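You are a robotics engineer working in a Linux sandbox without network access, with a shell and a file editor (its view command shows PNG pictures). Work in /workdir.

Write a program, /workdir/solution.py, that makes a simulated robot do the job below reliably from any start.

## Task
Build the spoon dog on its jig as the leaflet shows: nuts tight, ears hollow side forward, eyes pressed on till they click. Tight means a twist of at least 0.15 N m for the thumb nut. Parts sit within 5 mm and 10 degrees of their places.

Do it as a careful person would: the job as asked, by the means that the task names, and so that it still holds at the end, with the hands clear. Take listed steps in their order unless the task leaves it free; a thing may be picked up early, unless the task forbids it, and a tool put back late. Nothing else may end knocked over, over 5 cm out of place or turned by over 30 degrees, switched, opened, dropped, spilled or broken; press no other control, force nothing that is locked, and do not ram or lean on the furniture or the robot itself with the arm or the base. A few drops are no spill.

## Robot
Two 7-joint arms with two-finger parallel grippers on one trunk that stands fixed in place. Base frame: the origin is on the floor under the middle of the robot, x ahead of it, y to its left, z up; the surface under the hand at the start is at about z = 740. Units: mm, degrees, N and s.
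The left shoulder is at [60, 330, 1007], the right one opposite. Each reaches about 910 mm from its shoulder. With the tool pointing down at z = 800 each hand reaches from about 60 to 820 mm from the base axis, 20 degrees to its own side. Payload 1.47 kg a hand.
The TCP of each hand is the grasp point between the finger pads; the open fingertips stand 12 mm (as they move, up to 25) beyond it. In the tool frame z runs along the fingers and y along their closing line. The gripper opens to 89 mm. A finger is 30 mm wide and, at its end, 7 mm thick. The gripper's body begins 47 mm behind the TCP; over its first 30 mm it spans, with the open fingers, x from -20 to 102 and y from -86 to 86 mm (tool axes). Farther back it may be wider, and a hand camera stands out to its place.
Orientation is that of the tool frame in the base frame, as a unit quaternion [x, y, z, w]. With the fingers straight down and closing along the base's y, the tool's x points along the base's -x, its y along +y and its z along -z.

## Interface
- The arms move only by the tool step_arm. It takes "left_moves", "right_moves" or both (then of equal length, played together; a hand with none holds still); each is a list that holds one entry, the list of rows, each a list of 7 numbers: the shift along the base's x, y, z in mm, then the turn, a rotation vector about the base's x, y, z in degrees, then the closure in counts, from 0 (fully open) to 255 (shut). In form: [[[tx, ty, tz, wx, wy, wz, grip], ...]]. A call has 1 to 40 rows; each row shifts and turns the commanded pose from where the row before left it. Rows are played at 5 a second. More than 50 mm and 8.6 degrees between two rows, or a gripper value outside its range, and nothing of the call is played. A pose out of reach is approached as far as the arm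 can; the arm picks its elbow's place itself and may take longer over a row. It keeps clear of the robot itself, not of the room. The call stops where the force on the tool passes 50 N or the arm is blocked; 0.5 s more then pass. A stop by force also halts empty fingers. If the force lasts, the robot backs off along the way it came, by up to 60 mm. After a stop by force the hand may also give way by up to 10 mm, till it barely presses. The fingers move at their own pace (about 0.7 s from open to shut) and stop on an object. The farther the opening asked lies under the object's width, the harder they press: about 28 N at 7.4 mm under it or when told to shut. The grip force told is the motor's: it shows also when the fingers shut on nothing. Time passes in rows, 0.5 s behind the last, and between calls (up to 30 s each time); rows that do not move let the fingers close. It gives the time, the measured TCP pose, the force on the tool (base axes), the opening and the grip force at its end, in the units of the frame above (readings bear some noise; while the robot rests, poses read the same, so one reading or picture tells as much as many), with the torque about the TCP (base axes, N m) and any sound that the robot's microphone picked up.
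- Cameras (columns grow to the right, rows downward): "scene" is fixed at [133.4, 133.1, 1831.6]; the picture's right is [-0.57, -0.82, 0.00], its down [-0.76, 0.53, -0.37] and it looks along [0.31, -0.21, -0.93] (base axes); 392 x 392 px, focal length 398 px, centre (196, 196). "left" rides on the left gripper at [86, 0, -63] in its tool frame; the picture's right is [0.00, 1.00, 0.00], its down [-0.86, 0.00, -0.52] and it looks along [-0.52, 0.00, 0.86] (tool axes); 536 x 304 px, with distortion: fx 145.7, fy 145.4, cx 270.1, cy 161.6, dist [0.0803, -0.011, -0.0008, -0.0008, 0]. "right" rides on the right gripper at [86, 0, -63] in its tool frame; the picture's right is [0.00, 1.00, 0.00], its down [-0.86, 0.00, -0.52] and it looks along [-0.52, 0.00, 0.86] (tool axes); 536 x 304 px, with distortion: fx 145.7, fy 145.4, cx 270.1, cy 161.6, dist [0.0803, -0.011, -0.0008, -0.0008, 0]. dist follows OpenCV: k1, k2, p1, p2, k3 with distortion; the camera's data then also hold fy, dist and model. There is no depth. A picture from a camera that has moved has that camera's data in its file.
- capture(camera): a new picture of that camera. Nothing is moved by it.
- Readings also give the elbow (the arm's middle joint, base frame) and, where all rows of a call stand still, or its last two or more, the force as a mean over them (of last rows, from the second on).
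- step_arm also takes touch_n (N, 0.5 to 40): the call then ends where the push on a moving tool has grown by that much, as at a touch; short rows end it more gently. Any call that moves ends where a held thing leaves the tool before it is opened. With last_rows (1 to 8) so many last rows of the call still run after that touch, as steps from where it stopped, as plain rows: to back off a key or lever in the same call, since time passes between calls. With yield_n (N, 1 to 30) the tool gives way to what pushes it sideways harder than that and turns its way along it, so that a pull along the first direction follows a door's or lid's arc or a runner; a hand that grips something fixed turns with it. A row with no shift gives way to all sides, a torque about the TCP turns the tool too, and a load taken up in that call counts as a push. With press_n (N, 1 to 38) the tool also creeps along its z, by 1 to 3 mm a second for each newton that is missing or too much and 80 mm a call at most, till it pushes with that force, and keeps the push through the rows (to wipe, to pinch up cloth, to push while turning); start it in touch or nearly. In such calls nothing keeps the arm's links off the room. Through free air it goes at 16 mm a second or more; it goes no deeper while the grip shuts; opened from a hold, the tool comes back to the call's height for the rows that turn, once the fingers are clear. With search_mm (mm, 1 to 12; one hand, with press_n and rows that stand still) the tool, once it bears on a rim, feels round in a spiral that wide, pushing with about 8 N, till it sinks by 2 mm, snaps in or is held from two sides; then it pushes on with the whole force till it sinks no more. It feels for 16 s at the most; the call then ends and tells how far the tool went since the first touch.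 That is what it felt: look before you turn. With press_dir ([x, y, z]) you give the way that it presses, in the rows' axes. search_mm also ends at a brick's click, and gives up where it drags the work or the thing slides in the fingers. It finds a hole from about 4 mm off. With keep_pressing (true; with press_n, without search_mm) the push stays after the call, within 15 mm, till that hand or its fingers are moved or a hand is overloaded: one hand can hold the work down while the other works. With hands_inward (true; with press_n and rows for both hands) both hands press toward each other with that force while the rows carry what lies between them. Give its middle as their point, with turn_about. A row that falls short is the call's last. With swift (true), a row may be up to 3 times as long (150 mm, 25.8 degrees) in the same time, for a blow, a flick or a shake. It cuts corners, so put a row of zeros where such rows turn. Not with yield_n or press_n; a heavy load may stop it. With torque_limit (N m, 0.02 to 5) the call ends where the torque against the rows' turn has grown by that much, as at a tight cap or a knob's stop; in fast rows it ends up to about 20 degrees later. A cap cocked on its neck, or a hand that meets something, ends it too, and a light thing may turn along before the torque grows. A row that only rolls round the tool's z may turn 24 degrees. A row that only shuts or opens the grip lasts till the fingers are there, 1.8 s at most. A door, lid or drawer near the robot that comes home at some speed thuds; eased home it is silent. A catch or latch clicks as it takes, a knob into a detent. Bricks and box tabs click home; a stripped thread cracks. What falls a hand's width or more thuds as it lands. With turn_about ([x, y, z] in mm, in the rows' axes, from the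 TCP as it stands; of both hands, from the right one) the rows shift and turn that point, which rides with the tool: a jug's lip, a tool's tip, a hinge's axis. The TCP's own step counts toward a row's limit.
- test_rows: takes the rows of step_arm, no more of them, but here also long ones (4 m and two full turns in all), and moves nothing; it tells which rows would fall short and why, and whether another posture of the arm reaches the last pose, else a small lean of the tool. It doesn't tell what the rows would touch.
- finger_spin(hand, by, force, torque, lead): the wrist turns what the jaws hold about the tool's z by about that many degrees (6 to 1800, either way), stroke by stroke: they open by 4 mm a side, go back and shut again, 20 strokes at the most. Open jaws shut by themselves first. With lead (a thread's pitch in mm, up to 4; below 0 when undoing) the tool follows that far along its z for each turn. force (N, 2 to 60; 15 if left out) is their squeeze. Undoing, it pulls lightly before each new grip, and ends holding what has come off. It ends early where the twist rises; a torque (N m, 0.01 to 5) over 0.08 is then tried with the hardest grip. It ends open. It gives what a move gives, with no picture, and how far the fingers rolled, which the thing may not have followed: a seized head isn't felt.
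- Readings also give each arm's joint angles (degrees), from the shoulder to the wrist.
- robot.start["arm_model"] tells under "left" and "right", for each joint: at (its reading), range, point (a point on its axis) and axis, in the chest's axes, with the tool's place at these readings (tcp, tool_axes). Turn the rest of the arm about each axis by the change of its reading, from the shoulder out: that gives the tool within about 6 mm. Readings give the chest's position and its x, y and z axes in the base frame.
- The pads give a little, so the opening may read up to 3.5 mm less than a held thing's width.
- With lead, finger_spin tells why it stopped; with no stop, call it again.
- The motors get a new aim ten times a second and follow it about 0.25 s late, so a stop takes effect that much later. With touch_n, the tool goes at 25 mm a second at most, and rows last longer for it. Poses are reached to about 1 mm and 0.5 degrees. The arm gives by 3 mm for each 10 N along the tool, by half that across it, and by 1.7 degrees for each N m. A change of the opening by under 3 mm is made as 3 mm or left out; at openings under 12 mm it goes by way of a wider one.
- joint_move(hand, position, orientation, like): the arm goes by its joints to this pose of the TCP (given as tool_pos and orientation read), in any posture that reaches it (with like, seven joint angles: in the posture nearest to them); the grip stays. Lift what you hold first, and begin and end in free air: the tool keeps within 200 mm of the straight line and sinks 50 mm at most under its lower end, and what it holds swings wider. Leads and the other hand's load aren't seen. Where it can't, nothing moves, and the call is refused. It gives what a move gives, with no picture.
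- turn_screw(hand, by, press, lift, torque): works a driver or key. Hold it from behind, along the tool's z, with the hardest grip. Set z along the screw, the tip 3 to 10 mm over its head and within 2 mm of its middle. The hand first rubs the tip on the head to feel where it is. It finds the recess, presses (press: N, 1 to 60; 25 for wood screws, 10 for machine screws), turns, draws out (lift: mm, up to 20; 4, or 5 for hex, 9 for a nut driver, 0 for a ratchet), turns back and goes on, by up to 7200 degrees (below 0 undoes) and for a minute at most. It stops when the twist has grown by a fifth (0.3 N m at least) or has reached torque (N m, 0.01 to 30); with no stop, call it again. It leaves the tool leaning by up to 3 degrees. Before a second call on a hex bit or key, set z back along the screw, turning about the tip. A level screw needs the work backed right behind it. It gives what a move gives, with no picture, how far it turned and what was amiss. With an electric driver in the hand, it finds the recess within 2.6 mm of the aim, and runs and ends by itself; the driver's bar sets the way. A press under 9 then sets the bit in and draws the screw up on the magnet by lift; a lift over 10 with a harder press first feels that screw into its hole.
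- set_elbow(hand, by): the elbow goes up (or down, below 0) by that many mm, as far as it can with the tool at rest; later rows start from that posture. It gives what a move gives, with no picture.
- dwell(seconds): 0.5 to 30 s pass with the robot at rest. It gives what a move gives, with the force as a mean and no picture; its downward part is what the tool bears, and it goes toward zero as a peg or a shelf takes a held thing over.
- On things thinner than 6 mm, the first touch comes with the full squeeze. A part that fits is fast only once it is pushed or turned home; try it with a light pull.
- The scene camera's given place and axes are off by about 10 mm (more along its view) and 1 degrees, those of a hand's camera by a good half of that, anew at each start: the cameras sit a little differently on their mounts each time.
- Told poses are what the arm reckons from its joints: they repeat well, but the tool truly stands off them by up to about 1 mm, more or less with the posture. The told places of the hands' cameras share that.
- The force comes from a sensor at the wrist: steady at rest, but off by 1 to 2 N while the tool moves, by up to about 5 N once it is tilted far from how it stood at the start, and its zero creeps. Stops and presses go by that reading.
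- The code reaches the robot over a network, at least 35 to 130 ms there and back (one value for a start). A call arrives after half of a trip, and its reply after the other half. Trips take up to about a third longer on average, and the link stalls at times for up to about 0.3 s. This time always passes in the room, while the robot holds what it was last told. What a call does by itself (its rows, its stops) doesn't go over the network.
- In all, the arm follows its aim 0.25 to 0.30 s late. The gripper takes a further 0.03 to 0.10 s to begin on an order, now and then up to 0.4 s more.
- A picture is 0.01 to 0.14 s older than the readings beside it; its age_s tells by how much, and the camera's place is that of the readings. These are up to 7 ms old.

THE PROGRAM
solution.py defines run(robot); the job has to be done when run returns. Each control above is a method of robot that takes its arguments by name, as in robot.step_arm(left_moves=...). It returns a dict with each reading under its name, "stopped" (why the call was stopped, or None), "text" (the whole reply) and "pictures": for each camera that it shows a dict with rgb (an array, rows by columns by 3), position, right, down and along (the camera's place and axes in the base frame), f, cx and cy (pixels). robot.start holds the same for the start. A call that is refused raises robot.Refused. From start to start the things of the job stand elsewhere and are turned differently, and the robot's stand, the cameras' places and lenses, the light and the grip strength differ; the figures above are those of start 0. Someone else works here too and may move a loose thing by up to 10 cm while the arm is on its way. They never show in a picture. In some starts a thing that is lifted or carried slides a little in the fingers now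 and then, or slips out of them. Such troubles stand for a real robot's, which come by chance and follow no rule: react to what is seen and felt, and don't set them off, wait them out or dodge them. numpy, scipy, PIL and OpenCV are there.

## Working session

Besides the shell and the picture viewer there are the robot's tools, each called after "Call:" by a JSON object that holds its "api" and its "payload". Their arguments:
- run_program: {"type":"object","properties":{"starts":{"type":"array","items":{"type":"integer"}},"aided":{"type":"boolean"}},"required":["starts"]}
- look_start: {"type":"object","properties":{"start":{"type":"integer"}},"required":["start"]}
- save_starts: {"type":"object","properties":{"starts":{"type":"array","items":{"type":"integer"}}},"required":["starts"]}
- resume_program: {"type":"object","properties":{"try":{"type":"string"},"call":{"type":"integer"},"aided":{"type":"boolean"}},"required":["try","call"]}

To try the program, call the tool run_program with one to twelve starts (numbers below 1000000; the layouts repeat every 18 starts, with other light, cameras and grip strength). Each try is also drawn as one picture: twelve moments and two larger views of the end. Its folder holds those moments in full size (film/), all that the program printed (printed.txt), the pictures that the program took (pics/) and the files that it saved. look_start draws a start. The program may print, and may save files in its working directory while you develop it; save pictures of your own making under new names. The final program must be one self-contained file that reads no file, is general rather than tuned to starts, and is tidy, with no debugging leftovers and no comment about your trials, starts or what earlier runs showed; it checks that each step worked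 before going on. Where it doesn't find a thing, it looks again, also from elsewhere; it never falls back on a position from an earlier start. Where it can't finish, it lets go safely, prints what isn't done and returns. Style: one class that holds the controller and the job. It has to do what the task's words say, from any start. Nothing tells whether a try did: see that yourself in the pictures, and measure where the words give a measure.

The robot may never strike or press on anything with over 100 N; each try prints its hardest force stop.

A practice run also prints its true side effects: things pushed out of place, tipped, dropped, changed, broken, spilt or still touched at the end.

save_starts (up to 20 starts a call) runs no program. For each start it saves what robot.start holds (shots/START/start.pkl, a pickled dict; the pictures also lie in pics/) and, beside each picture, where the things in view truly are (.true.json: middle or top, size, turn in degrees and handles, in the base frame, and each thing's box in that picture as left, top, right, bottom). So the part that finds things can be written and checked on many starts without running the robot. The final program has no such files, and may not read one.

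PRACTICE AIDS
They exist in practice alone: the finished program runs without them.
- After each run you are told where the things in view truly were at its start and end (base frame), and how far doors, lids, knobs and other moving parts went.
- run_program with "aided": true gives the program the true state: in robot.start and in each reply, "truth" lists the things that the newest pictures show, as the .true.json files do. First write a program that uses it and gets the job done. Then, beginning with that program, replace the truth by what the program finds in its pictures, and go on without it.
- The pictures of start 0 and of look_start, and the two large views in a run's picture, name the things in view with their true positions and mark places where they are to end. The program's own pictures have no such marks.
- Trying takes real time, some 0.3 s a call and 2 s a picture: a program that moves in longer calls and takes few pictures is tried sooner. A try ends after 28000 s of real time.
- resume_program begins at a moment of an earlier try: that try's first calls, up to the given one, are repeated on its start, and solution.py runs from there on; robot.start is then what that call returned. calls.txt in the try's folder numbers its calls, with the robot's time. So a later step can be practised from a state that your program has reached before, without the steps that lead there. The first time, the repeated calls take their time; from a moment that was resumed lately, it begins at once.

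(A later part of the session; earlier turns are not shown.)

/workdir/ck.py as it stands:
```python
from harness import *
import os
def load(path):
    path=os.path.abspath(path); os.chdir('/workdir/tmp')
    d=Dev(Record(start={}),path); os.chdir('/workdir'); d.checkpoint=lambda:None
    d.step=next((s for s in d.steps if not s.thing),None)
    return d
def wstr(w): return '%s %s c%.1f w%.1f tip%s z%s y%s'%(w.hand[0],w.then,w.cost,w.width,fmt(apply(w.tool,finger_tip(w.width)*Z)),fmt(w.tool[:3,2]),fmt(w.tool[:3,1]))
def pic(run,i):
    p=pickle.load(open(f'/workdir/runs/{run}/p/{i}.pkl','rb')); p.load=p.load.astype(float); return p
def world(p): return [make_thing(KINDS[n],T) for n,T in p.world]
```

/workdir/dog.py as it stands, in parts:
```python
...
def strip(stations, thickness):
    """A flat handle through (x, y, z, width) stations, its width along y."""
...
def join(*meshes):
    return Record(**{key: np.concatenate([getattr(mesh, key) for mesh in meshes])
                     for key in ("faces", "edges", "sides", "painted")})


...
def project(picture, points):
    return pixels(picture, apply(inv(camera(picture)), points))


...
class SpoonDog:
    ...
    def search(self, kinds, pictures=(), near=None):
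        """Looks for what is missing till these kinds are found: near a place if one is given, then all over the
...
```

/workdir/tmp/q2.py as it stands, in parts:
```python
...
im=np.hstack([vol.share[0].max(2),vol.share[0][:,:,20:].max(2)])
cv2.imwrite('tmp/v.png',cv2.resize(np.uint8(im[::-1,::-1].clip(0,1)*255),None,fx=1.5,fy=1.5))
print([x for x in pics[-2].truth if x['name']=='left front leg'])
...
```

```bash
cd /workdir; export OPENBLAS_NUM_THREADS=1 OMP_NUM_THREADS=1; grep -n "===== neck nut" runs/033_start40/log.txt; W=220 X="agree\|elbow\|board\|peck" ./lg 033_start40 0 1000 | sed -n '/===== neck nut/,$p' | head -40; sed -n 248,310p src/j_job.py
```

```text
315:[651 t1612 c164 p190] ===== neck nut
[651 p190] ===== neck nut
[651 p190] way nut right set down 12.36 width 23.00 tip [0.0 4.2 7.6] z [0.0 -0.7 -0.7] leans (45 30)
[659 p193] locate nut 0.52 was 0.49 [-0.7 -1.0 -1.6 2.6 -1.3 6.1]
[661 p193] at grasp nut [-0.2 -0.0 -0.3]
[662 p193] closed 23.20 for 23.00 (-0.30 0.00 -0.10)
[662 p193] lift 0 6.17 6.17 12.00
[663 p193] way nut right set down 6.55 width 23.00 tip [-0.0 4.3 7.7] z [0.0 -0.7 -0.7] leans (30)
[663 p193] route right 44 -0.48
[669 p195] watch [-2.0 2.5 9.5] 140.98 own [8.4 -4.8 2.6]
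[671 p196] watch [-4.7 -7.7 4.4] 140.00 own [8.4 -4.8 2.6]
[671 p196] route left 28 -2.26
[672 p196] in hand nut 0 0 0.53 186 [0.6 -0.8 -1.0] [-0.3 -2.2 1.2]
[672 p196]    truth [0.0 0.5 -1.0] tilt 12.73 13
[674 p196] set down nut [-0.6 -0.3 -1.2]
[683 p199] closely nut 0.49 0.66 [447 124 749] up [0.0 0.0 1.0] moved 3.23
[683 p199]    truth [0.2 0.3 0.0] tilt 0.30 0
[683 p199] way nut left mount 2.89 width 23.00 tip [0.0 -0.0 12.3] z [0.0 -0.0 -1.0] leans (0 0)
[690 p202] locate nut 0.62 was 0.66 [-0.2 -0.2 -0.4 -0.2 0.0 -0.8]
[692 p202] at grasp nut [-0.2 -0.3 0.2]
[693 p202] closed 23.20 for 23.00 (-0.40 -1.30 -1.40)
[693 p202] lift 0 7.63 7.63 12.00
[694 p202] --- mount
[700 p205] align spine 0.43 638 [-1.0 1.4 1.1 0.0 0.0 0.4]
[705 p206] watch [-5.0 -4.6 7.3] 151.56 own [5.9 3.4 7.3]
[707 p207] watch [-5.0 -4.6 7.3] 150.46 own [5.9 3.4 7.3]
[710 p207] in hand nut 0 0 0.60 479 [-1.0 0.1 2.5] [0.6 -1.7 -0.3]
[710 p207]    truth [-1.3 -1.1 -0.7] tilt 1.52 0
[716 p207] stopped step_arm stopped in row 4 (left hand): the held thing left the tool; the commanded pose is now the measured one
[718 p207] TROUBLE the nut slipped out of the fingers
[724 p210] fell in place? ((0.20 3.57) (0.20 2.39) (0.18 9.92))
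[732 p214] found ()
[732 p214] tight left -1.52 [0.0 22.7] 275.58
[758 p226] found ()
[773 p232] found ()
[785 p238] found ()
[793 p242] found ()
[818 p254] found ()
[837 p263] found ()
[849 p269] found ()
[849 p269] TROUBLE no nut is to be seen
        return self.held[hand].pose[:3, 3] - goal[:3, 3]

    def peck(self, hand, step, goal, spot):
        """Lowers the held part over a spot near its seat till it touches or is well in. Tells where it then is."""
        off = self.off_seat(hand, goal)
        rise = max(step.entry + 3.5 - off[2], 4.0 * (off[2] < step.entry + 1.5))
        moves = [(0, 0, rise / 2), (0, 0, rise / 2), (*(spot - off[:2]), 0), (0, 0, 0)]
        self.play(hand, [[*move, 0, 0, 0, self.grip[hand]] for move in moves])
        self.feel(hand, shift(0, 0, step.inside - 4.5 - self.off_seat(hand, goal)[2]) @ self.tool(hand), 3.0, 1.0)
        self.note("  peck", spot, self.off_seat(hand, goal))
        return self.off_seat(hand, goal)

    def find_way_in(self, hand, step, goal):
        """Pecks about over a seat till the held part goes in. A shallow seat is told by the height of its rim."""
        inside, tries = step.inside, []
        if step.finish != "rest":
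            aside, sink = {"click": (4.0, 2.5), "screw": (5.0, 1.5)}[step.finish]
            inside = self.peck(hand, step, goal, np.array([0.0, aside]))[2] - sink
        reach = step.play + min(1.6 + 0.8 * self.held[hand].misses, 2.4)
        for _ in range(12):
            tries.append(self.peck(hand, step, goal, likeliest_hole(np.array(tries), step.play, reach)))
            if tries[-1][2] < inside:
                self.note("  in after", len(tries), step.name, tries[-1])
                return True
        return False

    def lower(self, hand, step, goal):
        """Lowers a part that has gone in onto its seat, working it free where it catches. Tells if it got there,
        or so near that it settles by itself."""
        near = 4.5 if step.kind is TONGUE else 2.8
        for force in (3, 4, 6, 8, 4, 6, 8):
            before = self.off_seat(hand, goal)[2]
            met = self.feel(hand, shift(0, 0, -before - 3.5) @ self.tool(hand), force, 2.0 if before > 8 else 1.0)
            short = self.off_seat(hand, goal)[2]
            self.note("  down", self.off_seat(hand, goal), met, self.readings[hand + "_ft_force"])
            if not met or short < 1.5 or short < near and before - short < 0.4:
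                break
            if force == 8:
                self.play(hand, self.still(hand, 3), press_n=7, search_mm=2, press_dir=[0, 0, -1])
                self.note("  search", self.off_seat(hand, goal))
                self.press(hand, 1, 6)
        return -2.8 < self.off_seat(hand, goal)[2] < near

    def start_thread(self, hand, hanging):
        """Turns a nut on its stud's tip and tells by a light pull whether the thread has caught: the pull is
        stopped, or the dog's weight is added to the force that the nut gave when it hung free."""
        tool, axis = self.tool(hand), shift(middle_of(self.held[hand]))
        turns = (25, 50, 75, 50, 25, 0) if self.joints(hand)[6] < -90 else (-25, -50, -75)
        tools = [axis @ turn(Z, degrees) @ inv(axis) @ tool for degrees in turns]
        self.play(hand, rows_along([tool, *tools], self.grip[hand], 2.0) + self.still(hand))
        tool = self.tool(hand)
        stopped = self.feel(hand, shift(0, 0, 4.5) @ tool, 2.2, 1.0)
        self.play(hand, self.still(hand, 4))
        rise, pull = self.tool(hand)[2, 3] - tool[2, 3], hanging - self.force(hand)[2]
        self.note("  thread", stopped, rise, pull)
        if pull > 1.0:
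            self.feel(hand, shift(0, 0, -1) @ tool, pull, 1.0)
        return pull > 1.0 or stopped and rise < 3

    def insert(self, hand, step, goal):
        """Puts the held part on its seat, or as far as it goes by hand, from just over it."""
        over = shift(0, 0, step.entry + 14) @ goal @ inv(self.held[hand].in_hand)
        try:
```

```bash
cd /workdir; export OPENBLAS_NUM_THREADS=1 OMP_NUM_THREADS=1; ./cl 033_start40 710 719 left | cut -c1-230; cat > tmp/q1.py <<'EOF'
from ck import *
import cv2,sys
run='033_start40'
ims=[]
for i in (204,205,206,207,208,209):
    p=pic(run,i)
    im=np.ascontiguousarray(p.rgb[...,::-1]).copy()
    s=project(p,np.array([[613,265,906.]]))[0]
    im=cv2.copyMakeBorder(im,60,60,80,80,0)[int(s[1]):int(s[1])+120,int(s[0]):int(s[0])+160]
    im=cv2.resize(im,None,fx=3,fy=3,interpolation=cv2.INTER_CUBIC)
    cv2.putText(im,str(i),(5,20),0,0.7,(0,255,255),2)
    ims.append(im)
    print(i,[(x['name'],x['centre'],x.get('tilt')) for x in p.truth if 'nut' in x['name'] and x['centre'][1]>240])
cv2.imwrite('tmp/v.png',np.vstack([np.hstack(ims[k:k+3]) for k in (0,3)]))
EOF
./py tmp/q1.py
```

```text
710 step_arm {} " tool_pos: [619.3, 257.5, 964.5] ft_force: [-0.1, -0.9, -1.3] finger_gap: 23.2
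711 step_arm {} " tool_pos: [620.4, 259.4, 951.8] ft_force: [0.0, -1.1, -1.5] finger_gap: 23.2
712 step_arm {} " tool_pos: [620.3, 263.5, 951.6] ft_force: [0.2, -0.9, -1.4] finger_gap: 23.2
713 step_arm {'touch_n': 3.0} " tool_pos: [620.8, 263.6, 945.7] ft_force: [-0.4, -1.0, -0.6] finger_gap: 23.2 stopped in row 11 (left hand): the force on the tool changed by as much as was asked; the commanded pose now lies on the

714 step_arm {} " tool_pos: [620.0, 258.8, 951.0] ft_force: [-0.3, -1.1, -1.3] finger_gap: 23.2
715 step_arm {'touch_n': 3.0} " tool_pos: [620.5, 258.8, 945.8] ft_force: [-0.3, -1.4, -0.5] finger_gap: 23.2 stopped in row 9 (left hand): the force on the tool changed by as much as was asked; the commanded pose now lies on the 

716 step_arm {} " tool_pos: [621.9, 259.0, 952.2] ft_force: [-0.2, -1.3, 0.5] finger_gap: 0.0 stopped in row 4 (left hand): the held thing left the tool; the commanded pose is now the measured one"

717 step_arm {} " tool_pos: [621.9, 259.0, 952.2] ft_force: [0.0, -1.3, -0.6] finger_gap: 0.0
718 step_arm {} " tool_pos: [621.8, 259.3, 961.7] ft_force: [0.2, -1.2, -0.9] finger_gap: 0.0
719 step_arm {} " tool_pos: [607.8, 233.8, 950.4] ft_force: [0.0, -1.2, -1.2] finger_gap: 0.0
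204 [('thumb nut', [620.0, 258.0, 935.0], 0)]
205 [('thumb nut', [620.0, 259.0, 935.0], 0)]
206 [('thumb nut', [620.0, 258.0, 935.0], 0)]
207 [('thumb nut', [613.0, 272.0, 906.0], 102)]
208 [('thumb nut', [613.0, 272.0, 906.0], 102)]
209 [('thumb nut', [613.0, 272.0, 906.0], 102)]
```

View /workdir/tmp/v.png

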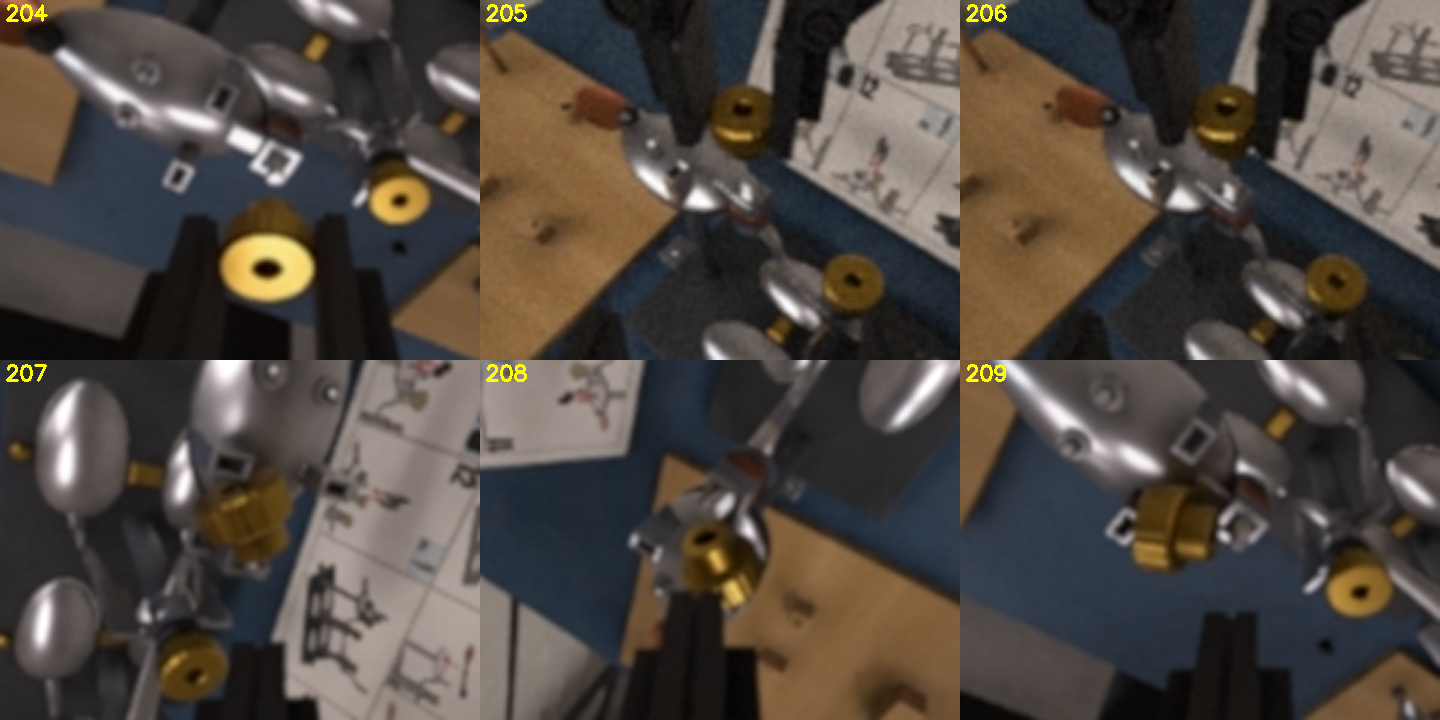

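```bash
cd /workdir; export OPENBLAS_NUM_THREADS=1 OMP_NUM_THREADS=1; cat tmp/s2.py; ./py tmp/s2.py 033 | cut -c1-170; grep -h "TROUBLE" runs/033_*/log.txt runs/028_*/log.txt | sed 's/^\[[^]]*\] //' | sed 's/-\?[0-9.]\+/N/g' | sort | uniq -c | sort -rn
```

```text
import sys,glob,re,numpy as np
for f in sorted(sum([glob.glob(f'runs/{r}_start*/log.txt') for r in sys.argv[1:]],[])):
    calls={int(l.split()[0]):l for l in open(f.replace('log.txt','calls.log'))}
    L=[re.match(r'\[(\d+) t(\d+)[^\]]*\] (.*)',l) for l in open(f)]; L=[(int(m[1]),int(m[2]),m[3]) for m in L if m]
    for i,(n,t,x) in enumerate(L):
        if x.startswith('way '): way=re.match(r'way (.*) (left|right) ',x)
        if x.startswith('closed'): t0,n0=t,n
        if x.startswith('TROUBLE') and 'slipped' in x:
            name=re.search(r'the (.*) slipped',x)[1]
            def pos(n,h): return np.array(eval(re.search(h+r'_tool_pos: (\[[^\]]*\])',calls[n])[1]))
            h=[h for h in('left','right') if float(re.search(h+r'_finger_gap: ([\d.]+)',calls[n])[1])<0.8]; h=way[2] if way[2] in h or not h else h[0]
            p=pos(n,h); q=None
            for n2,t2,y in L[i+1:i+14]:
                m=re.search(r'\('+name+r' [\d.]+ \[([^\]]*)\]',y) if y.startswith('found') else None
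                if m: q=np.array(m[1].split(),float); break
            print(f.split('/')[1],name,'z-740',round(p[2]-740),'at',p[:2].round(),'went',None if q is None else (q-p)[:2].round(),None if q is None else round(np.linalg.norm((q-p)[:2])))
033_start40 right front leg z-740 287 at [ 716. -135.] went [-15.  34.] 37
033_start40 left front leg z-740 144 at [ 619. -186.] went [-22. -11.] 25
033_start40 nut z-740 222 at [622. 259.] went None None
033_start41 nut z-740 65 at [ 525. -137.] went [2. 2.] 3
033_start41 nut z-740 243 at [467. 126.] went [ -96. -249.] 267
033_start41 eye z-740 169 at [475.  51.] went [  6. -58.] 58
033_start44 nut z-740 112 at [489.  84.] went [-83.  78.] 114
033_start46 left hind leg z-740 184 at [594. 121.] went [-26. -53.] 59
      9 TROUBLE the spine isn't as it should be
      7 TROUBLE the nut slipped out of the fingers
      5 TROUBLE no room for the fingers at the nut
      4 TROUBLE the tail stays N mm off its seat
      4 TROUBLE the right hand didn't get where it was sent: it fell short
      3 TROUBLE the nut isn't where it was
      3 TROUBLE no spine is to be seen
      3 TROUBLE no nut is to be seen
      3 TROUBLE no left front leg is to be seen
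      2 TROUBLE the spacer slipped out of the fingers
      2 TROUBLE the skull slipped out of the fingers
      2 TROUBLE the shoulder nut's thread hasn't caught
      2 TROUBLE the right front leg slipped out of the fingers
      2 TROUBLE the left hind leg slipped out of the fingers
      2 TROUBLE the left hand didn't get where it was sent: it fell short
      2 TROUBLE the hip nut's thread hasn't caught
      2 TROUBLE the fingers didn't close on the spine
      2 TROUBLE the fingers didn't close on the nut
      2 TROUBLE the ear slipped out of the fingers
      2 TROUBLE no clear way for the right hand
      1 TROUBLE there is no way to bring the spine to its place
      1 TROUBLE the tail was put down
      1 TROUBLE the spine was put down
      1 TROUBLE the spine slipped out of the fingers
      1 TROUBLE the spine has slid in the fingers
      1 TROUBLE the spine has come off
      1 TROUBLE the right hind leg slipped out of the fingers
      1 TROUBLE the right hand didn't get where it was sent: stopped in row N (right hand): the arm was blocked (arm near the robot's body); the commanded pose is now the measured one
      1 TROUBLE the right eye stays N mm off its seat
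      1 TROUBLE the nut was put down
      1 TROUBLE the left hind leg was put down
      1 TROUBLE the left hind leg isn't where it was
      1 TROUBLE the left hind leg has slid in the fingers
      1 TROUBLE the left front leg slipped out of the fingers
      1 TROUBLE the left front leg isn't where it was
      1 TROUBLE the fingers met something at the nut
      1 TROUBLE the fingers didn't close on the ear
      1 TROUBLE the eye slipped out of the fingers
      1 TROUBLE the ear was put down
```

```bash
cd /workdir; W=200 X="agree\|elbow\|board\|route" ./lg 033_start42 0 1000 | sed -n '/===== tail/,/===== tongue/p' | cut -c1-190 | head -90; cat runs/033_start42/printed.txt | head -20
```

```text
[389 p116] ===== tail
[389 p116] way tail right mount 0.93 width 2.60 tip [24.2 -0.0 65.0] z [0.0 -0.0 -1.0] leans (6 0)
[397 p119] locate tail 0.57 was 0.50 [-0.5 1.5 0.6 1.4 0.6 -0.7]
[399 p119] at grasp tail [0.4 0.3 -0.8]
[400 p119] closed 3.10 for 2.60 (0.50 0.40 2.10)
[400 p119] lift 0 10.29 10.29 12.00
[401 p119] --- mount
[407 p122] align spine 0.52 749 [0.4 -2.4 1.6 0.0 -0.0 0.4]
[412 p123] watch [-7.7 -3.4 5.5] 140.30 own [6.1 -0.8 7.9]
[417 p124] watch [-1.3 9.3 3.5] 218.51 own [6.1 -0.8 7.9]
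[418 p124]   first fit 0.46
[418 p124] in hand tail 21 30 0.46 366 [-0.7 0.3 3.1] [0.2 0.6 -2.2]
[418 p124]    truth [-2.4 0.9 -2.4] tilt 0.46 0
[421 p124]   peck [0.0 0.0] [0.3 0.4 8.2]
[423 p124]   peck [-0.4 -0.7] [0.4 -0.7 9.8]
[425 p124]   peck [0.0 1.6] [-0.8 1.3 3.5]
[425 p124]   in after 3 tail [-0.8 1.3 3.5]
[426 p124]   down [-0.7 1.6 -3.1] False (-0.30 -0.40 0.30)
[427 p124] TROUBLE the tail stays -3.1 mm off its seat
[427 p124] --- mount
[433 p127] align spine 0.51 774 [0.1 -0.3 0.1 -0.0 0.0 -0.2]
[437 p128] watch [-7.1 -3.1 6.4] 139.02 own [6.1 -0.9 7.9]
[439 p129] watch [-1.3 9.3 3.5] 218.28 own [6.1 -0.9 7.9]
[440 p129]   first fit 0.47
[440 p129] in hand tail 21 30 0.47 352 [-0.2 -0.3 0.2] [-0.2 -0.5 0.1]
[440 p129]    truth [-2.5 0.5 -2.1] tilt 0.85 1
[443 p129]   peck [0.0 0.0] [-0.0 0.9 3.5]
[443 p129]   in after 1 tail [-0.0 0.9 3.5]
[444 p129]   down [-0.0 1.2 -3.3] False (-0.30 0.10 -0.10)
[445 p129] TROUBLE the tail stays -3.3 mm off its seat
[445 p129] --- mount
[451 p132] align spine 0.51 782 [-0.1 -0.3 -0.5 -0.0 0.0 -0.1]
[453 p133] watch [-7.1 -3.1 6.3] 139.78 own [6.0 -1.0 8.0]
[455 p134] watch [-1.3 9.3 3.5] 218.13 own [6.0 -1.0 8.0]
[456 p134]   first fit 0.49
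[456 p134] in hand tail 21 30 0.49 371 [-0.1 -0.5 0.7] [0.1 -0.3 2.8]
[456 p134]    truth [-2.2 1.2 -3.2] tilt 0.28 1
[459 p134]   peck [0.0 0.0] [-0.3 0.4 4.4]
[459 p134]   in after 1 tail [-0.3 0.4 4.4]
[460 p134]   down [0.3 0.6 -3.4] False (-0.20 0.50 -0.20)
[461 p134] TROUBLE the tail stays -3.4 mm off its seat
[461 p134] --- mount
[467 p137] align spine 0.49 775 [0.3 0.3 0.1 -0.0 -0.0 -0.2]
[469 p138] watch [-7.1 -3.0 6.4] 140.25 own [6.0 -0.8 8.0]
[471 p139] watch [-1.4 9.3 3.4] 218.36 own [6.0 -0.8 8.0]
[472 p139]   first fit 0.47
[472 p139] in hand tail 21 30 0.47 377 [-0.1 0.2 -0.8] [-0.8 -0.5 0.5]
[472 p139]    truth [-2.2 0.7 -2.2] tilt 1.00 0
[475 p139]   peck [0.0 0.0] [-0.5 0.4 4.6]
[475 p139]   in after 1 tail [-0.5 0.4 4.6]
[476 p139]   down [-0.4 0.7 -3.6] False (-0.30 -0.50 0.90)
[477 p139] TROUBLE the tail stays -3.6 mm off its seat
[483 p139] TROUBLE the tail was put down
[492 p143] found ((tail 0.51 [455 -10.0 747]))
[499 p146] closely tail 0.51 0.62 [456 -8.8 745] up [-0.9 -0.0 0.4] moved 7.91
[499 p146]    truth [-0.8 -0.8 0.6] tilt 68.94 70
[499 p146] way tail left mount 9.34 width 13.70 tip [26.7 0.1 67.5] z [0.9 0.0 -0.4] leans (0 69)
[507 p149] locate tail 0.74 was 0.62 [0.7 -0.4 -0.7 1.2 0.5 2.4]
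[509 p149] at grasp tail [0.8 0.6 0.3]
[510 p149] closed 13.60 for 13.70 (-0.20 -0.60 0.00)
[510 p149] lift 0 7.21 7.21 12.00
[511 p149] --- mount
[520 p152] align spine 0.21 108 [0.0 2.2 0.3 -0.0 0.0 0.0]
[520 p152] TROUBLE the spine isn't as it should be
[520 p152] --- mount
[526 p155] align spine 0.21 108 [-0.5 2.0 0.3 -0.0 0.0 0.0]
[526 p155] TROUBLE the spine isn't as it should be
[526 p155] way tail left set down 15.18 width 13.70 tip [25.9 -0.0 68.6] z [0.9 -0.0 -0.4] leans (0)
[531 p157] watch [-6.8 5.6 4.8] 156.96 own [7.0 4.0 5.9]
[533 p158] watch [-4.4 -7.6 4.8] 157.41 own [7.0 4.0 5.9]
[535 p158] stopped step_arm stopped in row 10 (right hand): the arm was blocked (arm near the robot's body); the commanded pose is now the measured one
[535 p158] blocked travel the right hand didn't get where it was sent: stopped in row 10 (right hand): the arm was blocked (arm near the robot's body); the commanded pose is now the measured
[535 p158] TROUBLE the right hand didn't get where it was sent: stopped in row 10 (right hand): the arm was blocked (arm near the robot's body); the commanded pose is now the measured one
[535 p158] way tail left set down 16.68 width 13.70 tip [25.9 -0.0 68.6] z [0.9 -0.0 -0.4] leans (0)
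[540 p159] blocked travel no clear way for the right hand
[544 p160] watch [-3.6 -3.1 8.8] 158.07 own [7.0 4.1 5.9]
[546 p161] watch [1.4 -8.7 4.8] 203.06 own [7.0 4.1 5.9]
[547 p161] in hand tail 0 0 0.59 230 [-1.0 -1.0 0.0] [0.2 -1.6 -0.9]
[547 p161]    truth [-1.8 -0.2 -0.1] tilt 70.96 69
[549 p161] set down tail [-0.4 -0.4 0.4]
[557 p164] closely tail 0.62 0.77 [462 4.7 745] up [-0.9 0.0 0.3] moved 1.74
[557 p164]    truth [-0.4 -0.3 0.6] tilt 70.10 70
[557 p164] way tail left pass 10.85 width 6.00 tip [3.7 0.0 14.7] z [1.0 0.0 -0.3] leans (5)
[564 p167] locate tail 0.78 was 0.77 [1.2 -0.1 -0.9 -0.4 0.1 -1.7]
[566 p167] at grasp tail [0.6 0.5 0.2]
[567 p167] closed 5.90 for 6.00 (-0.30 -0.50 0.30)
[567 p167] lift 0 6.72 6.72 12.00
[568 p167] way tail left pass 5.59 width 6.00 tip [4.1 0.0 15.3] z [1.0 -0.0 -0.3] leans ()
[574 p169] watch [4.4 -7.6 4.8] 124.45 own [-5.2 0.4 8.6]
[576 p170] watch [-6.8 -5.6 4.7] 125.88 own [-5.2 0.4 8.6]
At the tail: the tail stays -3.1 mm off its seat.
At the tail: the tail stays -3.3 mm off its seat.
At the tail: the tail stays -3.4 mm off its seat.
At the tail: the tail stays -3.6 mm off its seat.
At the tail: the tail was put down.
At the tail: the spine isn't as it should be.
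At the tail: the spine isn't as it should be.
At the tail: the right hand didn't get where it was sent: stopped in row 10 (right hand): the arm was blocked (arm near the robot's body); the commanded pose is now the measured one.
The spoon dog is built.
```

```bash
cd /workdir; cat > tmp/q4.py <<'EOF'
import glob,re,collections,numpy as np
D=collections.defaultdict(list); P=collections.defaultdict(list); T=collections.defaultdict(list)
for f in sorted(glob.glob('runs/03[3-9]_start*/log.txt')+glob.glob('runs/028_start*/log.txt')+glob.glob('runs/024_start*/log.txt')+glob.glob('runs/04*_start*/log.txt')):
    step=None; last=None
    for l in open(f):
        m=re.search(r'===== (.*)',l)
        if m: step=m[1]
        m=re.search(r'  down \[(.*?)\] (\w+)',l)
        if m: last=(float(m[1].split()[2]),m[2]); continue
        if last and 'search' not in l: D[step].append('%.1f%s'%(last[0],'' if last[1]=='True' else '!')); last=None
        m=re.search(r'in after (\d+)',l)
        if m: P[step].append(int(m[1]))
for k,v in D.items(): print(k,' '.join(sorted(v,key=lambda s:float(s.strip('!')))))
for k,v in P.items(): print(k,sorted(v))
EOF
python3 tmp/q4.py; cat src/i_plan.py | sed -n 1,60p; grep -n "def leaflet_steps" -A32 src/*.py | cut -d- -f3- | cut -c1-150
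```

```text
spine -0.0 0.2 0.2 0.2 0.3 0.3 0.3 0.3 0.4 0.4 0.4 0.5 0.5 0.5 0.5 0.5 0.6 0.7 0.7 0.7 0.8 0.8 0.9 1.0 1.1 1.8
right front leg -1.3! -1.2 -1.0 -1.0 -0.9 -0.9 -0.8 -0.7 -0.7 -0.7 -0.7 -0.7 -0.6 -0.6 -0.6 -0.5 -0.5 -0.5 -0.5 -0.5 -0.3 -0.3 -0.3 -0.3 -0.1 5.2 5.6
right hind leg -2.3! -1.3 -1.1! -1.1 -1.0 -0.9 -0.9 -0.8 -0.8 -0.8 -0.7 -0.7 -0.7 -0.6 -0.6 -0.6 -0.6 -0.5 -0.4 -0.4 -0.2 -0.1 -0.1 0.1 1.2
left front leg -1.8 -1.1 -1.1 -0.8 -0.8! -0.8 -0.8 -0.7 -0.7 -0.7 -0.6 -0.6 -0.5 -0.5 -0.4 -0.4 -0.4 -0.3 -0.3 -0.3 -0.3 -0.1 -0.0 -0.0
left hind leg -1.1 -1.0 -0.9 -0.9 -0.8 -0.8 -0.7 -0.7 -0.7 -0.6 -0.6 -0.6 -0.6 -0.4 -0.4 -0.4 -0.3 -0.3 -0.3 -0.2 -0.2 -0.1 0.1 1.4
shoulder spacer -1.1 -0.9 -0.9 -0.9 -0.7 -0.6 -0.6 -0.6 -0.5 -0.4 -0.3 -0.3 -0.3 -0.2 -0.2 -0.2 0.0 -0.0 0.2 1.0 1.2 1.3 1.3 1.4
hip spacer -1.4 -1.3 -1.0 -1.0 -0.9 -0.8 -0.7 -0.7 -0.6 -0.6 -0.4! -0.4 -0.2 -0.1 -0.1 -0.0 0.0 0.7 1.0 1.2 1.3 1.4 1.5 1.5
tail -3.6! -3.4! -3.3! -3.1! -2.7! -2.4! -2.4! -2.2! -1.9 -1.9! -1.2 -1.1! -1.1 -1.1 -1.1 -1.0 -1.0 -1.0 -0.7 -0.7 -0.5 -0.5 -0.5 -0.5 -0.4 -0.3
tongue -1.1 -0.8 -0.8 -0.6! -0.6 -0.3 -0.2 -0.2 -0.1 -0.0 0.0 0.1 1.5 1.6 1.8 2.3 2.5 2.7 2.8 2.9 2.9 3.1 3.3 3.6 4.2
skull 0.2 0.2 0.3 0.5 0.5 0.5 0.6 0.6 0.7 0.7 0.7 0.7 0.9 1.0 1.0 1.0 1.0 1.0 1.1 1.1 1.2 1.3
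left ear -1.4 -1.3 -1.1 -0.8 -0.7 -0.6 -0.4 -0.3 -0.3 -0.1 0.0 0.1 0.2 0.2 0.3 0.3 0.3 0.6 1.0 2.1
right ear -0.9 -0.5 -0.3 -0.3 -0.1 -0.1 -0.1 -0.0 0.3 0.3 0.4 0.5 0.5 0.6 0.7 1.0 1.0 1.3 1.4 2.1
spine [1, 1, 1, 1, 1, 1, 1, 1, 1, 1, 1, 1, 1, 1, 1, 1, 1, 1, 1, 1, 2, 3, 3, 3, 4, 4]
right front leg [1, 1, 1, 1, 1, 1, 1, 1, 1, 1, 1, 1, 1, 1, 1, 1, 1, 1, 1, 1, 1, 1, 1, 1, 1]
right hind leg [1, 1, 1, 1, 1, 1, 1, 1, 1, 1, 1, 1, 1, 1, 1, 1, 1, 1, 1, 1, 1, 2, 3, 4, 4]
left front leg [1, 1, 1, 1, 1, 1, 1, 1, 1, 1, 1, 1, 1, 1, 1, 1, 1, 1, 1, 1, 1, 1, 1, 2]
left hind leg [1, 1, 1, 1, 1, 1, 1, 1, 1, 1, 1, 1, 1, 1, 1, 1, 1, 1, 1, 1, 2, 3, 4, 4]
shoulder spacer [1, 1, 1, 1, 1, 1, 1, 1, 1, 1, 1, 1, 1, 1, 1, 1, 1, 1, 1, 1, 2, 2, 4, 5]
hip spacer [1, 1, 1, 1, 1, 1, 1, 1, 1, 1, 1, 1, 1, 1, 1, 1, 3, 4, 4, 4, 4, 4, 4, 6]
shoulder nut [1, 1, 1, 1, 1, 1, 1, 1, 1, 1, 1, 1, 1, 1, 1, 1, 1, 1, 1, 1, 1, 1, 1, 1, 3]
hip nut [1, 1, 1, 1, 1, 1, 1, 1, 1, 1, 1, 1, 1, 1, 1, 1, 1, 1, 1, 1, 2, 3, 3, 3, 4]
tail [1, 1, 1, 1, 1, 1, 1, 1, 1, 1, 1, 1, 1, 1, 1, 1, 1, 1, 1, 1, 1, 2, 2, 2, 3, 3]
tongue [1, 1, 1, 1, 1, 1, 1, 1, 1, 1, 1, 1, 1, 1, 1, 1, 1, 1, 1, 2, 4, 4, 4, 6, 10]
skull [1, 1, 1, 1, 1, 1, 1, 1, 1, 1, 1, 1, 1, 1, 1, 1, 1, 1, 1, 1, 1, 3]
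neck nut [1, 1, 1, 1, 1, 1, 1, 1, 1, 1, 1, 1, 1, 1, 1, 1, 1, 1, 1, 1, 2]
left eye [1, 1, 1, 1, 1, 1, 1, 1, 1, 1, 1, 2, 2, 3, 3, 3, 4, 4, 4, 5, 7]
right eye [1, 1, 1, 1, 1, 1, 1, 1, 1, 1, 1, 1, 1, 1, 1, 1, 1, 1, 3, 4]
left ear [1, 1, 1, 1, 1, 1, 1, 2, 2, 3, 3, 3, 3, 3, 3, 3, 4, 5, 5, 10]
right ear [1, 1, 1, 1, 1, 1, 1, 1, 1, 1, 1, 1, 1, 2, 3, 3, 4, 5, 6, 9]

    # ------------------------------------------------------------ choosing grasps

    def holder(self, thing):
        return next((hand for hand in HANDS if self.held[hand] is thing), None)

    def strain(self, hand, tools):
        """A quick guess at how ill each tool pose suits a hand."""
        way, place = tools[..., :3, 2], tools[..., :3, 3]
        stretch, lean = norm(place - 270 * way - self.arms[hand].point[1]), angle(way, -Z)
        tips = place[..., 2] + 23 * way[..., 2] - 15 * np.abs(tools[..., 2, 0])
        body = place[..., 2] - 70 * way[..., 2] - 45 * np.sqrt(1.001 - way[..., 2] ** 2)
        fine = (stretch < 745) & (lean < 125) & (np.minimum(tips, body) > TABLE)
        return np.where(fine, (lean / 40) ** 2 + (np.maximum(0, stretch - 660) / 50) ** 2, np.inf)

    def grasp_cost(self, hand, tools, grasps, points, margin, arrives, spins):
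        """How tight and awkward it is to come and go with the tool at each pose; infinite if it can't be done."""
        clear = np.zeros(len(tools))
        sites = np.unique(np.column_stack([grasps.width, grasps.centre]), axis=0, return_inverse=True)[1].ravel()
        for site in range(sites.max() + 1):
            free = np.flatnonzero(sites == site)
            width, centre = grasps.width[free[0]], apply(tools[free], 20 * Z[None]).mean((0, 1))
            near = around(points, centre)
            free = free[hand_clearance(tools[free], opening(width), near[norm(near - centre) < 24], margin) >= margin]
            clear[free] = np.inf
            moves = [(opening(width), 0, shift(0, 0, -back)) for back in (0, 25, 50, 75)]
            moves += [(width, rise, np.eye(4)) for rise in (0, 15, 35)[:3 if arrives else 1]]
            moves += [(width + 13, -2, turn(Z, degrees)) for degrees in range(0, 180, 30) if spins and arrives]
            for gap, rise, move in moves:
                clear[free] = np.minimum(clear[free], self.room(shift(rise * Z) @ tools[free] @ move, gap, near))
                free = free[clear[free] >= margin]
        cost = np.where(clear >= margin, (np.maximum(0, 5 - clear) / 2.5) ** 2, np.inf)
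        for move, worst in ((0, np.inf), (30, np.inf), (75, 5.0)):
            free = np.isfinite(cost)
            moved = shift(0, 0, 45) @ tools[free] if arrives and move == 30 else tools[free] @ shift(0, 0, -move)
            cost[free] += np.minimum(self.posture_cost(hand, moved, thinned(points, 12.0))[0] / 3, worst)
        return cost

    def cheapest(self, hand, thing, start=True, goals=None, screwed=False, count=1, limit=30.0, rough=False):
        """The cheapest grasps with which a hand can take a thing where it is, let go of it at one of the goals,
        or both."""
        held = self.held[hand] is thing
        more = (rough_grasps if rough else low_grasps)(thing, self.things) if start and not held else ()
        grasps = together([grasps_of(thing.kind), *more])
        for way in self.shunned:
            if way.hand == hand and way.thing.kind is thing.kind:
                grasps.cost += 1.5 * ((norm(grasps.centre - way.centre) + np.abs(grasps.width - way.width) < 1)
                                      & (angle(grasps.tool[:, :3, 2], way.tool[:3, 2]) < 20))
        if held:
            grasps = Record(tool=inv(thing.in_hand)[None], cost=np.zeros(1), width=np.array([thing.width]),
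                            centre=thing.centre[None], low=np.zeros(1, bool))
        if screwed:
            grasps = some(grasps, along_axis(grasps))
        stations = [thing.pose @ thing.likes] * (start and not held) + [goals] * (goals is not None)
        points = self.obstacles(hand, thing, with_other=False)
        tools = [poses @ grasps.tool[:, None] for poses in stations]
        costs = [self.strain(hand, each) for each in tools]
        sure = [np.full(each.shape, np.inf) for each in costs]
        for side in list(range(len(stations)))[::-1] * (40 if len(grasps.cost) else 0):
            total = np.sort(grasps.cost + sum(each.min(1) for each in sure))
src/g_grasp.py:143:def leaflet_steps():
    studs = (("shoulder", SHOULDER), ("hip", HIP))
    steps = [make_step("spine", SPINE, JIG, (0, 0, POST_TOP), 10.0, 0.8)]
    steps += [make_step(kind.name, kind, SPINE, (HIP if hind else SHOULDER, 0, -POST_TOP), 22.5 if left else 30.5, 1.3)
              for (hind, left), kind in LEGS.items()]
    steps += [make_step(f"{name} spacer", SPACER, SPINE, (x, 0, 22.4), 14.6, 1.3) for name, x in studs]
    steps += [make_step(f"{name} nut", NUT, SPINE, (x, 0, 28.4), 8.6, 1.2, "screw") for name, x in studs]
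    steps += [make_step("tail", TAIL, SPINE, (122, 0, 5.7), 12.0, 0.8),
              make_step("tongue", TONGUE, SPINE, (NECK, 0, 42), 25.2, 1.3),
              make_step("skull", SKULL, SPINE, (NECK, 0, 48.8), 18.4, 1.3),
              make_step("neck nut", NUT, SPINE, (NECK, 0, 56.9), 10.3, 1.2, "screw")]
    steps += [make_step(f"{side} eye", EYE, SKULL, pin, 4.0, 0.6, "click") for side, pin in zip(HANDS, EYE_PINS)]
    steps += [make_step(f"{side} ear", EAR, SKULL, mouth - 12 * Z, 12.0, 0.8)
              for side, mouth in zip(HANDS, EAR_SOCKETS)]
    return steps
```

```bash
cd /workdir; W=170 X="agree\|elbow\|board\|route\|watch\|peck" ./lg 033_start41 0 2000 | grep -B5 -A3 "no room" | head -70; sed -n 60,230p src/i_plan.py
```

```text
[618 p184]    truth [-3.9 -3.6 1.5] tilt 57.52 180
[624 p187] closely eye 0.60 0.84 [432 -111 747] up [0.0 -0.0 1.0] moved 11.01
[624 p187]    truth [-0.8 0.2 0.5] tilt 0.06 0
[624 p187] way nut left set down 12.01 width 23.00 tip [0.0 -1.4 11.8] z [0.0 -0.7 -0.7] leans (21 30)
[632 p190] locate nut 0.29 was 0.38 [-1.9 -0.4 0.5 9.7 4.2 -6.9]
[632 p190] TROUBLE no room for the fingers at the nut
[632 p190] way nut right set down 14.05 width 23.00 tip [0.0 0.9 12.7] z [0.0 0.9 -0.5] leans (21 45)
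[642 p193] locate nut 0.55 was 0.38 [0.6 7.3 -4.0 14.6 -1.8 1.5]
[642 p193] TROUBLE no room for the fingers at the nut
[642 p193] way nut right put down 7.92 width 12.00 tip [14.1 -5.9 18.6] z [-0.1 0.9 -0.4] leans (14)
[649 p196] locate nut 0.47 was 0.38 [-1.4 1.1 2.2 10.6 9.4 -3.6]
[649 p196] TROUBLE no room for the fingers at the nut
[649 p196] way nut left put down 7.42 width 12.00 tip [-7.4 -5.2 16.3] z [0.6 0.4 -0.7] leans (6)
[659 p199] locate nut 0.52 was 0.38 [2.4 2.3 -0.4 15.3 -10.0 2.3]
[661 p199] at grasp nut [0.2 0.4 -1.6]
--
[664 p199] TROUBLE the fingers didn't close on the nut
[675 p203] found ((nut 0.43 [369 -123 749]))
[681 p206] closely nut 0.43 0.32 [371 -124 749] up [-0.0 0.0 1.0] moved 2.38
[681 p206] way nut left mount 4.84 width 23.00 tip [0.0 -0.0 12.3] z [0.0 -0.0 -1.0] leans (0 0)
[691 p209] locate nut 0.53 was 0.32 [0.2 -4.7 -7.2 -0.4 -0.0 1.1]
[691 p209] TROUBLE no room for the fingers at the nut
[691 p209] way nut left mount 7.97 width 23.00 tip [0.0 -0.0 12.3] z [0.0 -0.0 -1.0] leans (1 0)
[697 p212] locate nut 0.55 was 0.32 [-0.1 -0.8 -1.0 -0.5 -0.0 -0.2]
[699 p212] at grasp nut [0.4 -0.4 -9.3]
            total = np.sort(grasps.cost + sum(each.min(1) for each in sure))
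            bound = min(limit, total[min(count, len(total)) - 1] - 0.7)
            hope = costs[side] + (grasps.cost + sum(each.min(1) for each in costs if each is not costs[side]))[:, None]
            open_ = np.flatnonzero((hope < bound) & np.isinf(sure[side]) & (costs[side] < sure[side].min(1)[:, None]))
            if len(open_):
                at = np.unravel_index(open_[np.argsort(hope.ravel()[open_])[:300]], hope.shape)
                costs[side][at] += self.grasp_cost(hand, tools[side][at], some(grasps, at[0]), points,
                                                   0.3 if held else 1.3, stations[side] is goals, screwed)
                sure[side][at] = costs[side][at]
        total = grasps.cost + sum(each.min(1) for each in sure)
        grasps.cost = total
        return [Record(**vars(some(grasps, at)), hand=hand, thing=thing, then="mount",
                       poses=[poses[each[at].argmin()] for poses, each in zip(stations, sure)])
                for at in np.argsort(total)[:count] if total[at] < limit]

    def free_ground(self, thing):
        """For each cell of the ground, how far it is from the other things and from the table's rim."""
        ground = ground_at(TABLE)
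        free = on_table(ground, self.jig, 20) & ~on_slab(ground, self.jig, -25)
        free &= ground[..., 0] < self.jig.pose[0, 3] + 100
        for each in self.things:
            if each.slab:
                free &= ~on_slab(ground, each)
            elif each is not thing:
                free[ground_cells(apply(each.pose, each.points))] = False
        return cv2.distanceTransform(np.uint8(free), cv2.DIST_L2, 5) * CELL

    def hands_for(self, thing):
        return [self.holder(thing)] if self.holder(thing) else HANDS

    def places_aside(self, thing, rests):
        """For the three best free spots on the table, the poses in which a thing may be left there."""
        room = self.free_ground(thing)
        spots = ground_at(TABLE)[::6, ::6][room[::6, ::6] > 12]
        poses = np.array([spin @ shift(-apply(rest, thing.middle) * [1, 1, 0]) @ rest
                          for rest in rests for spin in SPINS[::2]])
        shapes = apply(poses, thinned(thing.points, 6 + thing.radius / 4))
        free = np.array([room[ground_cells(shapes + spot)].min(1) for spot in spots]).reshape(-1, len(poses))
        stretch = np.max([norm((spots - arm.point[0])[:, :2]) for arm in self.arms.values()], 0)
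        worth = np.percentile(free, 80, axis=1).clip(0, 60) + free.max(1).clip(0, 25)
        worth -= 0.3 * np.maximum(stretch - 580, 0) + 0.3 * np.maximum(330 - spots[:, 0], 0)
        worth -= 0.04 * norm((spots - middle_of(thing))[:, :2])
        worth[free.max(1) < 8] = -np.inf
        for _ in range(3):
            if np.isfinite(worth).any():
                best = worth.argmax()
                worth[norm(spots - spots[best]) < 60] = -np.inf
                yield shift(spots[best] + Z) @ poses[free[best] >= min(20, 0.7 * free[best].max())]

    def ways_aside(self, thing, rests):
        """Ways to set a thing down on the table in one of these resting poses."""
        for goals, hand in itertools.product(self.places_aside(thing, rests), self.hands_for(thing)):
            for way in self.cheapest(hand, thing, goals=goals):
                way.then = "set down"
                yield way

    def ways_by_table(self, thing, rests, goals, screwed, changes):
        """Ways to a goal that set the thing down and take it anew, with that many more changes of grasp."""
        for way in self.ways_aside(thing, rests):
            lying = make_thing(thing.kind, way.poses[-1])
            if thing.kind in STEADY and lying.pose[2, 2] > 0.9:
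                lying.pose = levelled(lying.pose, thing.middle)
            set_down(lying, self.things)
            self.things[self.things.index(thing)] = lying
            way.cost += 3 + min((each.cost for each in self.ways(lying, goals, screwed, changes)), default=np.inf)
            self.things[self.things.index(lying)] = thing
            yield way

    def meeting(self, giver, gives, takes, thing):
        """The cost and pose of the best place in the air for a thing on which both hands have these grasps."""
        grasps, joints = {giver: gives, other(giver): takes}, {}
        base = pose(Rotation.align_vectors(-Y, grasps["left"][:3, 2] - grasps["right"][:3, 2])[0].as_matrix())
        x, y = self.jig.pose[:2, 3]
        places = [shift(x - back, y / 3, z) for back, z in ((90, 855), (110, 900), (55, 900), (110, 970), (55, 970))]
        turns = np.array([turn(Z, yaw) @ turn(X, roll) @ turn(Y, pitch)
                          for yaw in (-25, 0, 25) for roll in (-25, 0, 25) for pitch in range(0, 360, 30)])
        poses = np.concatenate([place @ turns @ base @ shift(-thing.middle) for place in places])
        points = thinned(np.concatenate([apply(each.pose, each.points) for each in self.things
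                                         if each is not thing and not self.holder(each)] + [TRUNK]), 10.0)
        cost = sum(0.2 * self.strain(hand, poses @ grasp) for hand, grasp in grasps.items())
        cost += 0.3 * fall_risk(apply(poses, thing.middle[None])[:, 0], self.jig) - 1
        poses, cost = poses[np.argsort(cost)[:260]], np.sort(cost)[:260]
        load = apply(poses, thinned(thing.points, 12.0))
        clear = np.minimum(cKDTree(points).query(load, distance_upper_bound=30)[0], load[..., 2] - TABLE).min(1)
        for grasp in grasps.values():
            clear[clear >= 24] = self.room(poses[clear >= 24] @ grasp, 30, points)
        cost[clear < 24] = np.inf
        poses, cost = poses[np.argsort(cost)[:70]], np.sort(cost)[:70]
        for hand, grasp in grasps.items():
            awkward, joints[hand] = self.posture_cost(hand, poses @ grasp, points)
            cost += awkward + self.posture_cost(hand, poses @ grasp @ shift(0, 0, -70), points)[0] / 2
        cost[self.between_arms(giver, joints[giver], joints[other(giver)]) < 10] = np.inf
        return cost.min(), poses[cost.argmin()]

    def ways_by_air(self, thing, giver, goals, screwed):
        """Ways to a goal that pass the thing from one hand to the other."""
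        taking = self.cheapest(other(giver), thing, False, goals, screwed, 150, 9.0)
        giving = self.cheapest(giver, thing, count=300, limit=12.0) if taking else []
        if not giving:
            return
        likes = thing.likes[::3]
        gives = np.array([way.tool for way in giving])
        takes = np.array([like @ way.tool for way in taking for like in likes])
        cost = np.add.outer([way.cost for way in giving], np.repeat([way.cost for way in taking], len(likes)))
        cost += (np.maximum(0, 95 - angle(gives[:, None, :3, 2], takes[:, :3, 2])) / 18) ** 2
        order, count = np.argsort(cost, axis=None)[:16000], 0
        for first, second in (np.unravel_index(order[at:at + 800], cost.shape) for at in range(0, len(order), 800)):
            widths = np.array([(giving[a].width, taking[b // len(likes)].width) for a, b in zip(first, second)])
            between, clear = inv(gives[first]) @ takes[second], np.zeros(len(first))
            for mine, theirs in np.unique(widths, axis=0):
                free = np.flatnonzero((widths == (mine, theirs)).all(1))
                clear[free] = 6.0
                moments = ((between, opening(theirs), mine), (inv(between), opening(mine), theirs),
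                           (between, theirs, mine), (between @ shift(0, 0, -20), opening(theirs), mine))
                for poses, gap, their_gap in moments:
                    room = hand_clearance(poses[free], gap, hand_points(round(their_gap)), 6.0)
                    clear[free] = np.minimum(clear[free], room)
                    free = free[clear[free] > 1.8]
            total = np.where(clear > 1.8, cost[first, second] + (6 - clear) ** 2 / 6, np.inf)
            for at in np.argsort(total)[:min(3, np.isfinite(total).sum())]:
                way, onward = Record(**vars(giving[first[at]])), taking[second[at] // len(likes)]
                awkward, way.meeting = self.meeting(giver, way.tool, takes[second[at]], thing)
                way.taker = Record(hand=other(giver), tool=takes[second[at]], width=onward.width,
                                   centre=apply(likes[second[at] % len(likes)], onward.centre), low=False, then="mount")
                way.cost, way.then = total[at] + awkward + 3, "pass"
                count += np.isfinite(awkward)
                yield way
            if count >= 4:
                return

    def ways(self, thing, goals, screwed, changes):
        """Ways to bring a thing to one of the goals with that many changes of grasp."""
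        hands, steady = self.hands_for(thing), thing.kind in STEADY
        if changes == 0:
            return [way for hand in hands for way in self.cheapest(hand, thing, True, goals, screwed)]
        if changes == 1:
            ways = [way for hand in hands for way in self.ways_by_air(thing, hand, goals, screwed)]
            count = 4 * (steady or not any(np.isfinite(way.cost) for way in ways))
            by_table = self.ways_by_table(thing, usual_rests(thing), goals, screwed, 0)
            return ways + list(itertools.islice(by_table, count))
        ways = [way for aside in itertools.islice(self.places_aside(thing, thing.rests[:1]), int(steady))
                for hand in hands for way in self.ways_by_air(thing, hand, aside, False)]
        for rest in thing.rests[1:4]:
            if not any(np.isfinite(way.cost) for way in ways):
                ways += itertools.islice(self.ways_by_table(thing, [rest], goals, screwed, 1), 1)
        return ways

    def plan(self, things, step):
        """The cheapest way to bring one of the things to a step's seat. A hold in which mounting has failed
        is soon given up."""
        goals, ways = self.find(step.support).pose @ step.seat @ step.kind.likes, []
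        for changes, good, fair in ((0, 3, 16 if self.holder(things[0]) else 9), (1, 14, np.inf), (2, np.inf, np.inf)):
            for thing in things:
                for way in self.ways(thing, goals, step.finish == "screw", changes):
                    way.cost += 8 * thing.misses * (changes == 0)
                    ways.append(way)
                if min((way.cost for way in ways), default=np.inf) < good:
                    break
            best = min(ways, key=lambda way: way.cost, default=None)
            if best and best.cost < fair:
                return best
        return self.way_out(things[0])

    def way_out(self, thing):
        """A way to take a thing anyhow from where it lies ill, and to put it down elsewhere."""
        ways = [way for hand in HANDS if not self.holder(thing) for way in self.cheapest(hand, thing, rough=True)]
        if not ways:
            raise Lost(thing, f"there is no way to bring the {thing.name} to its place")
        way = min(ways, key=lambda way: way.cost)
        way.then = "put down"
        return way
```

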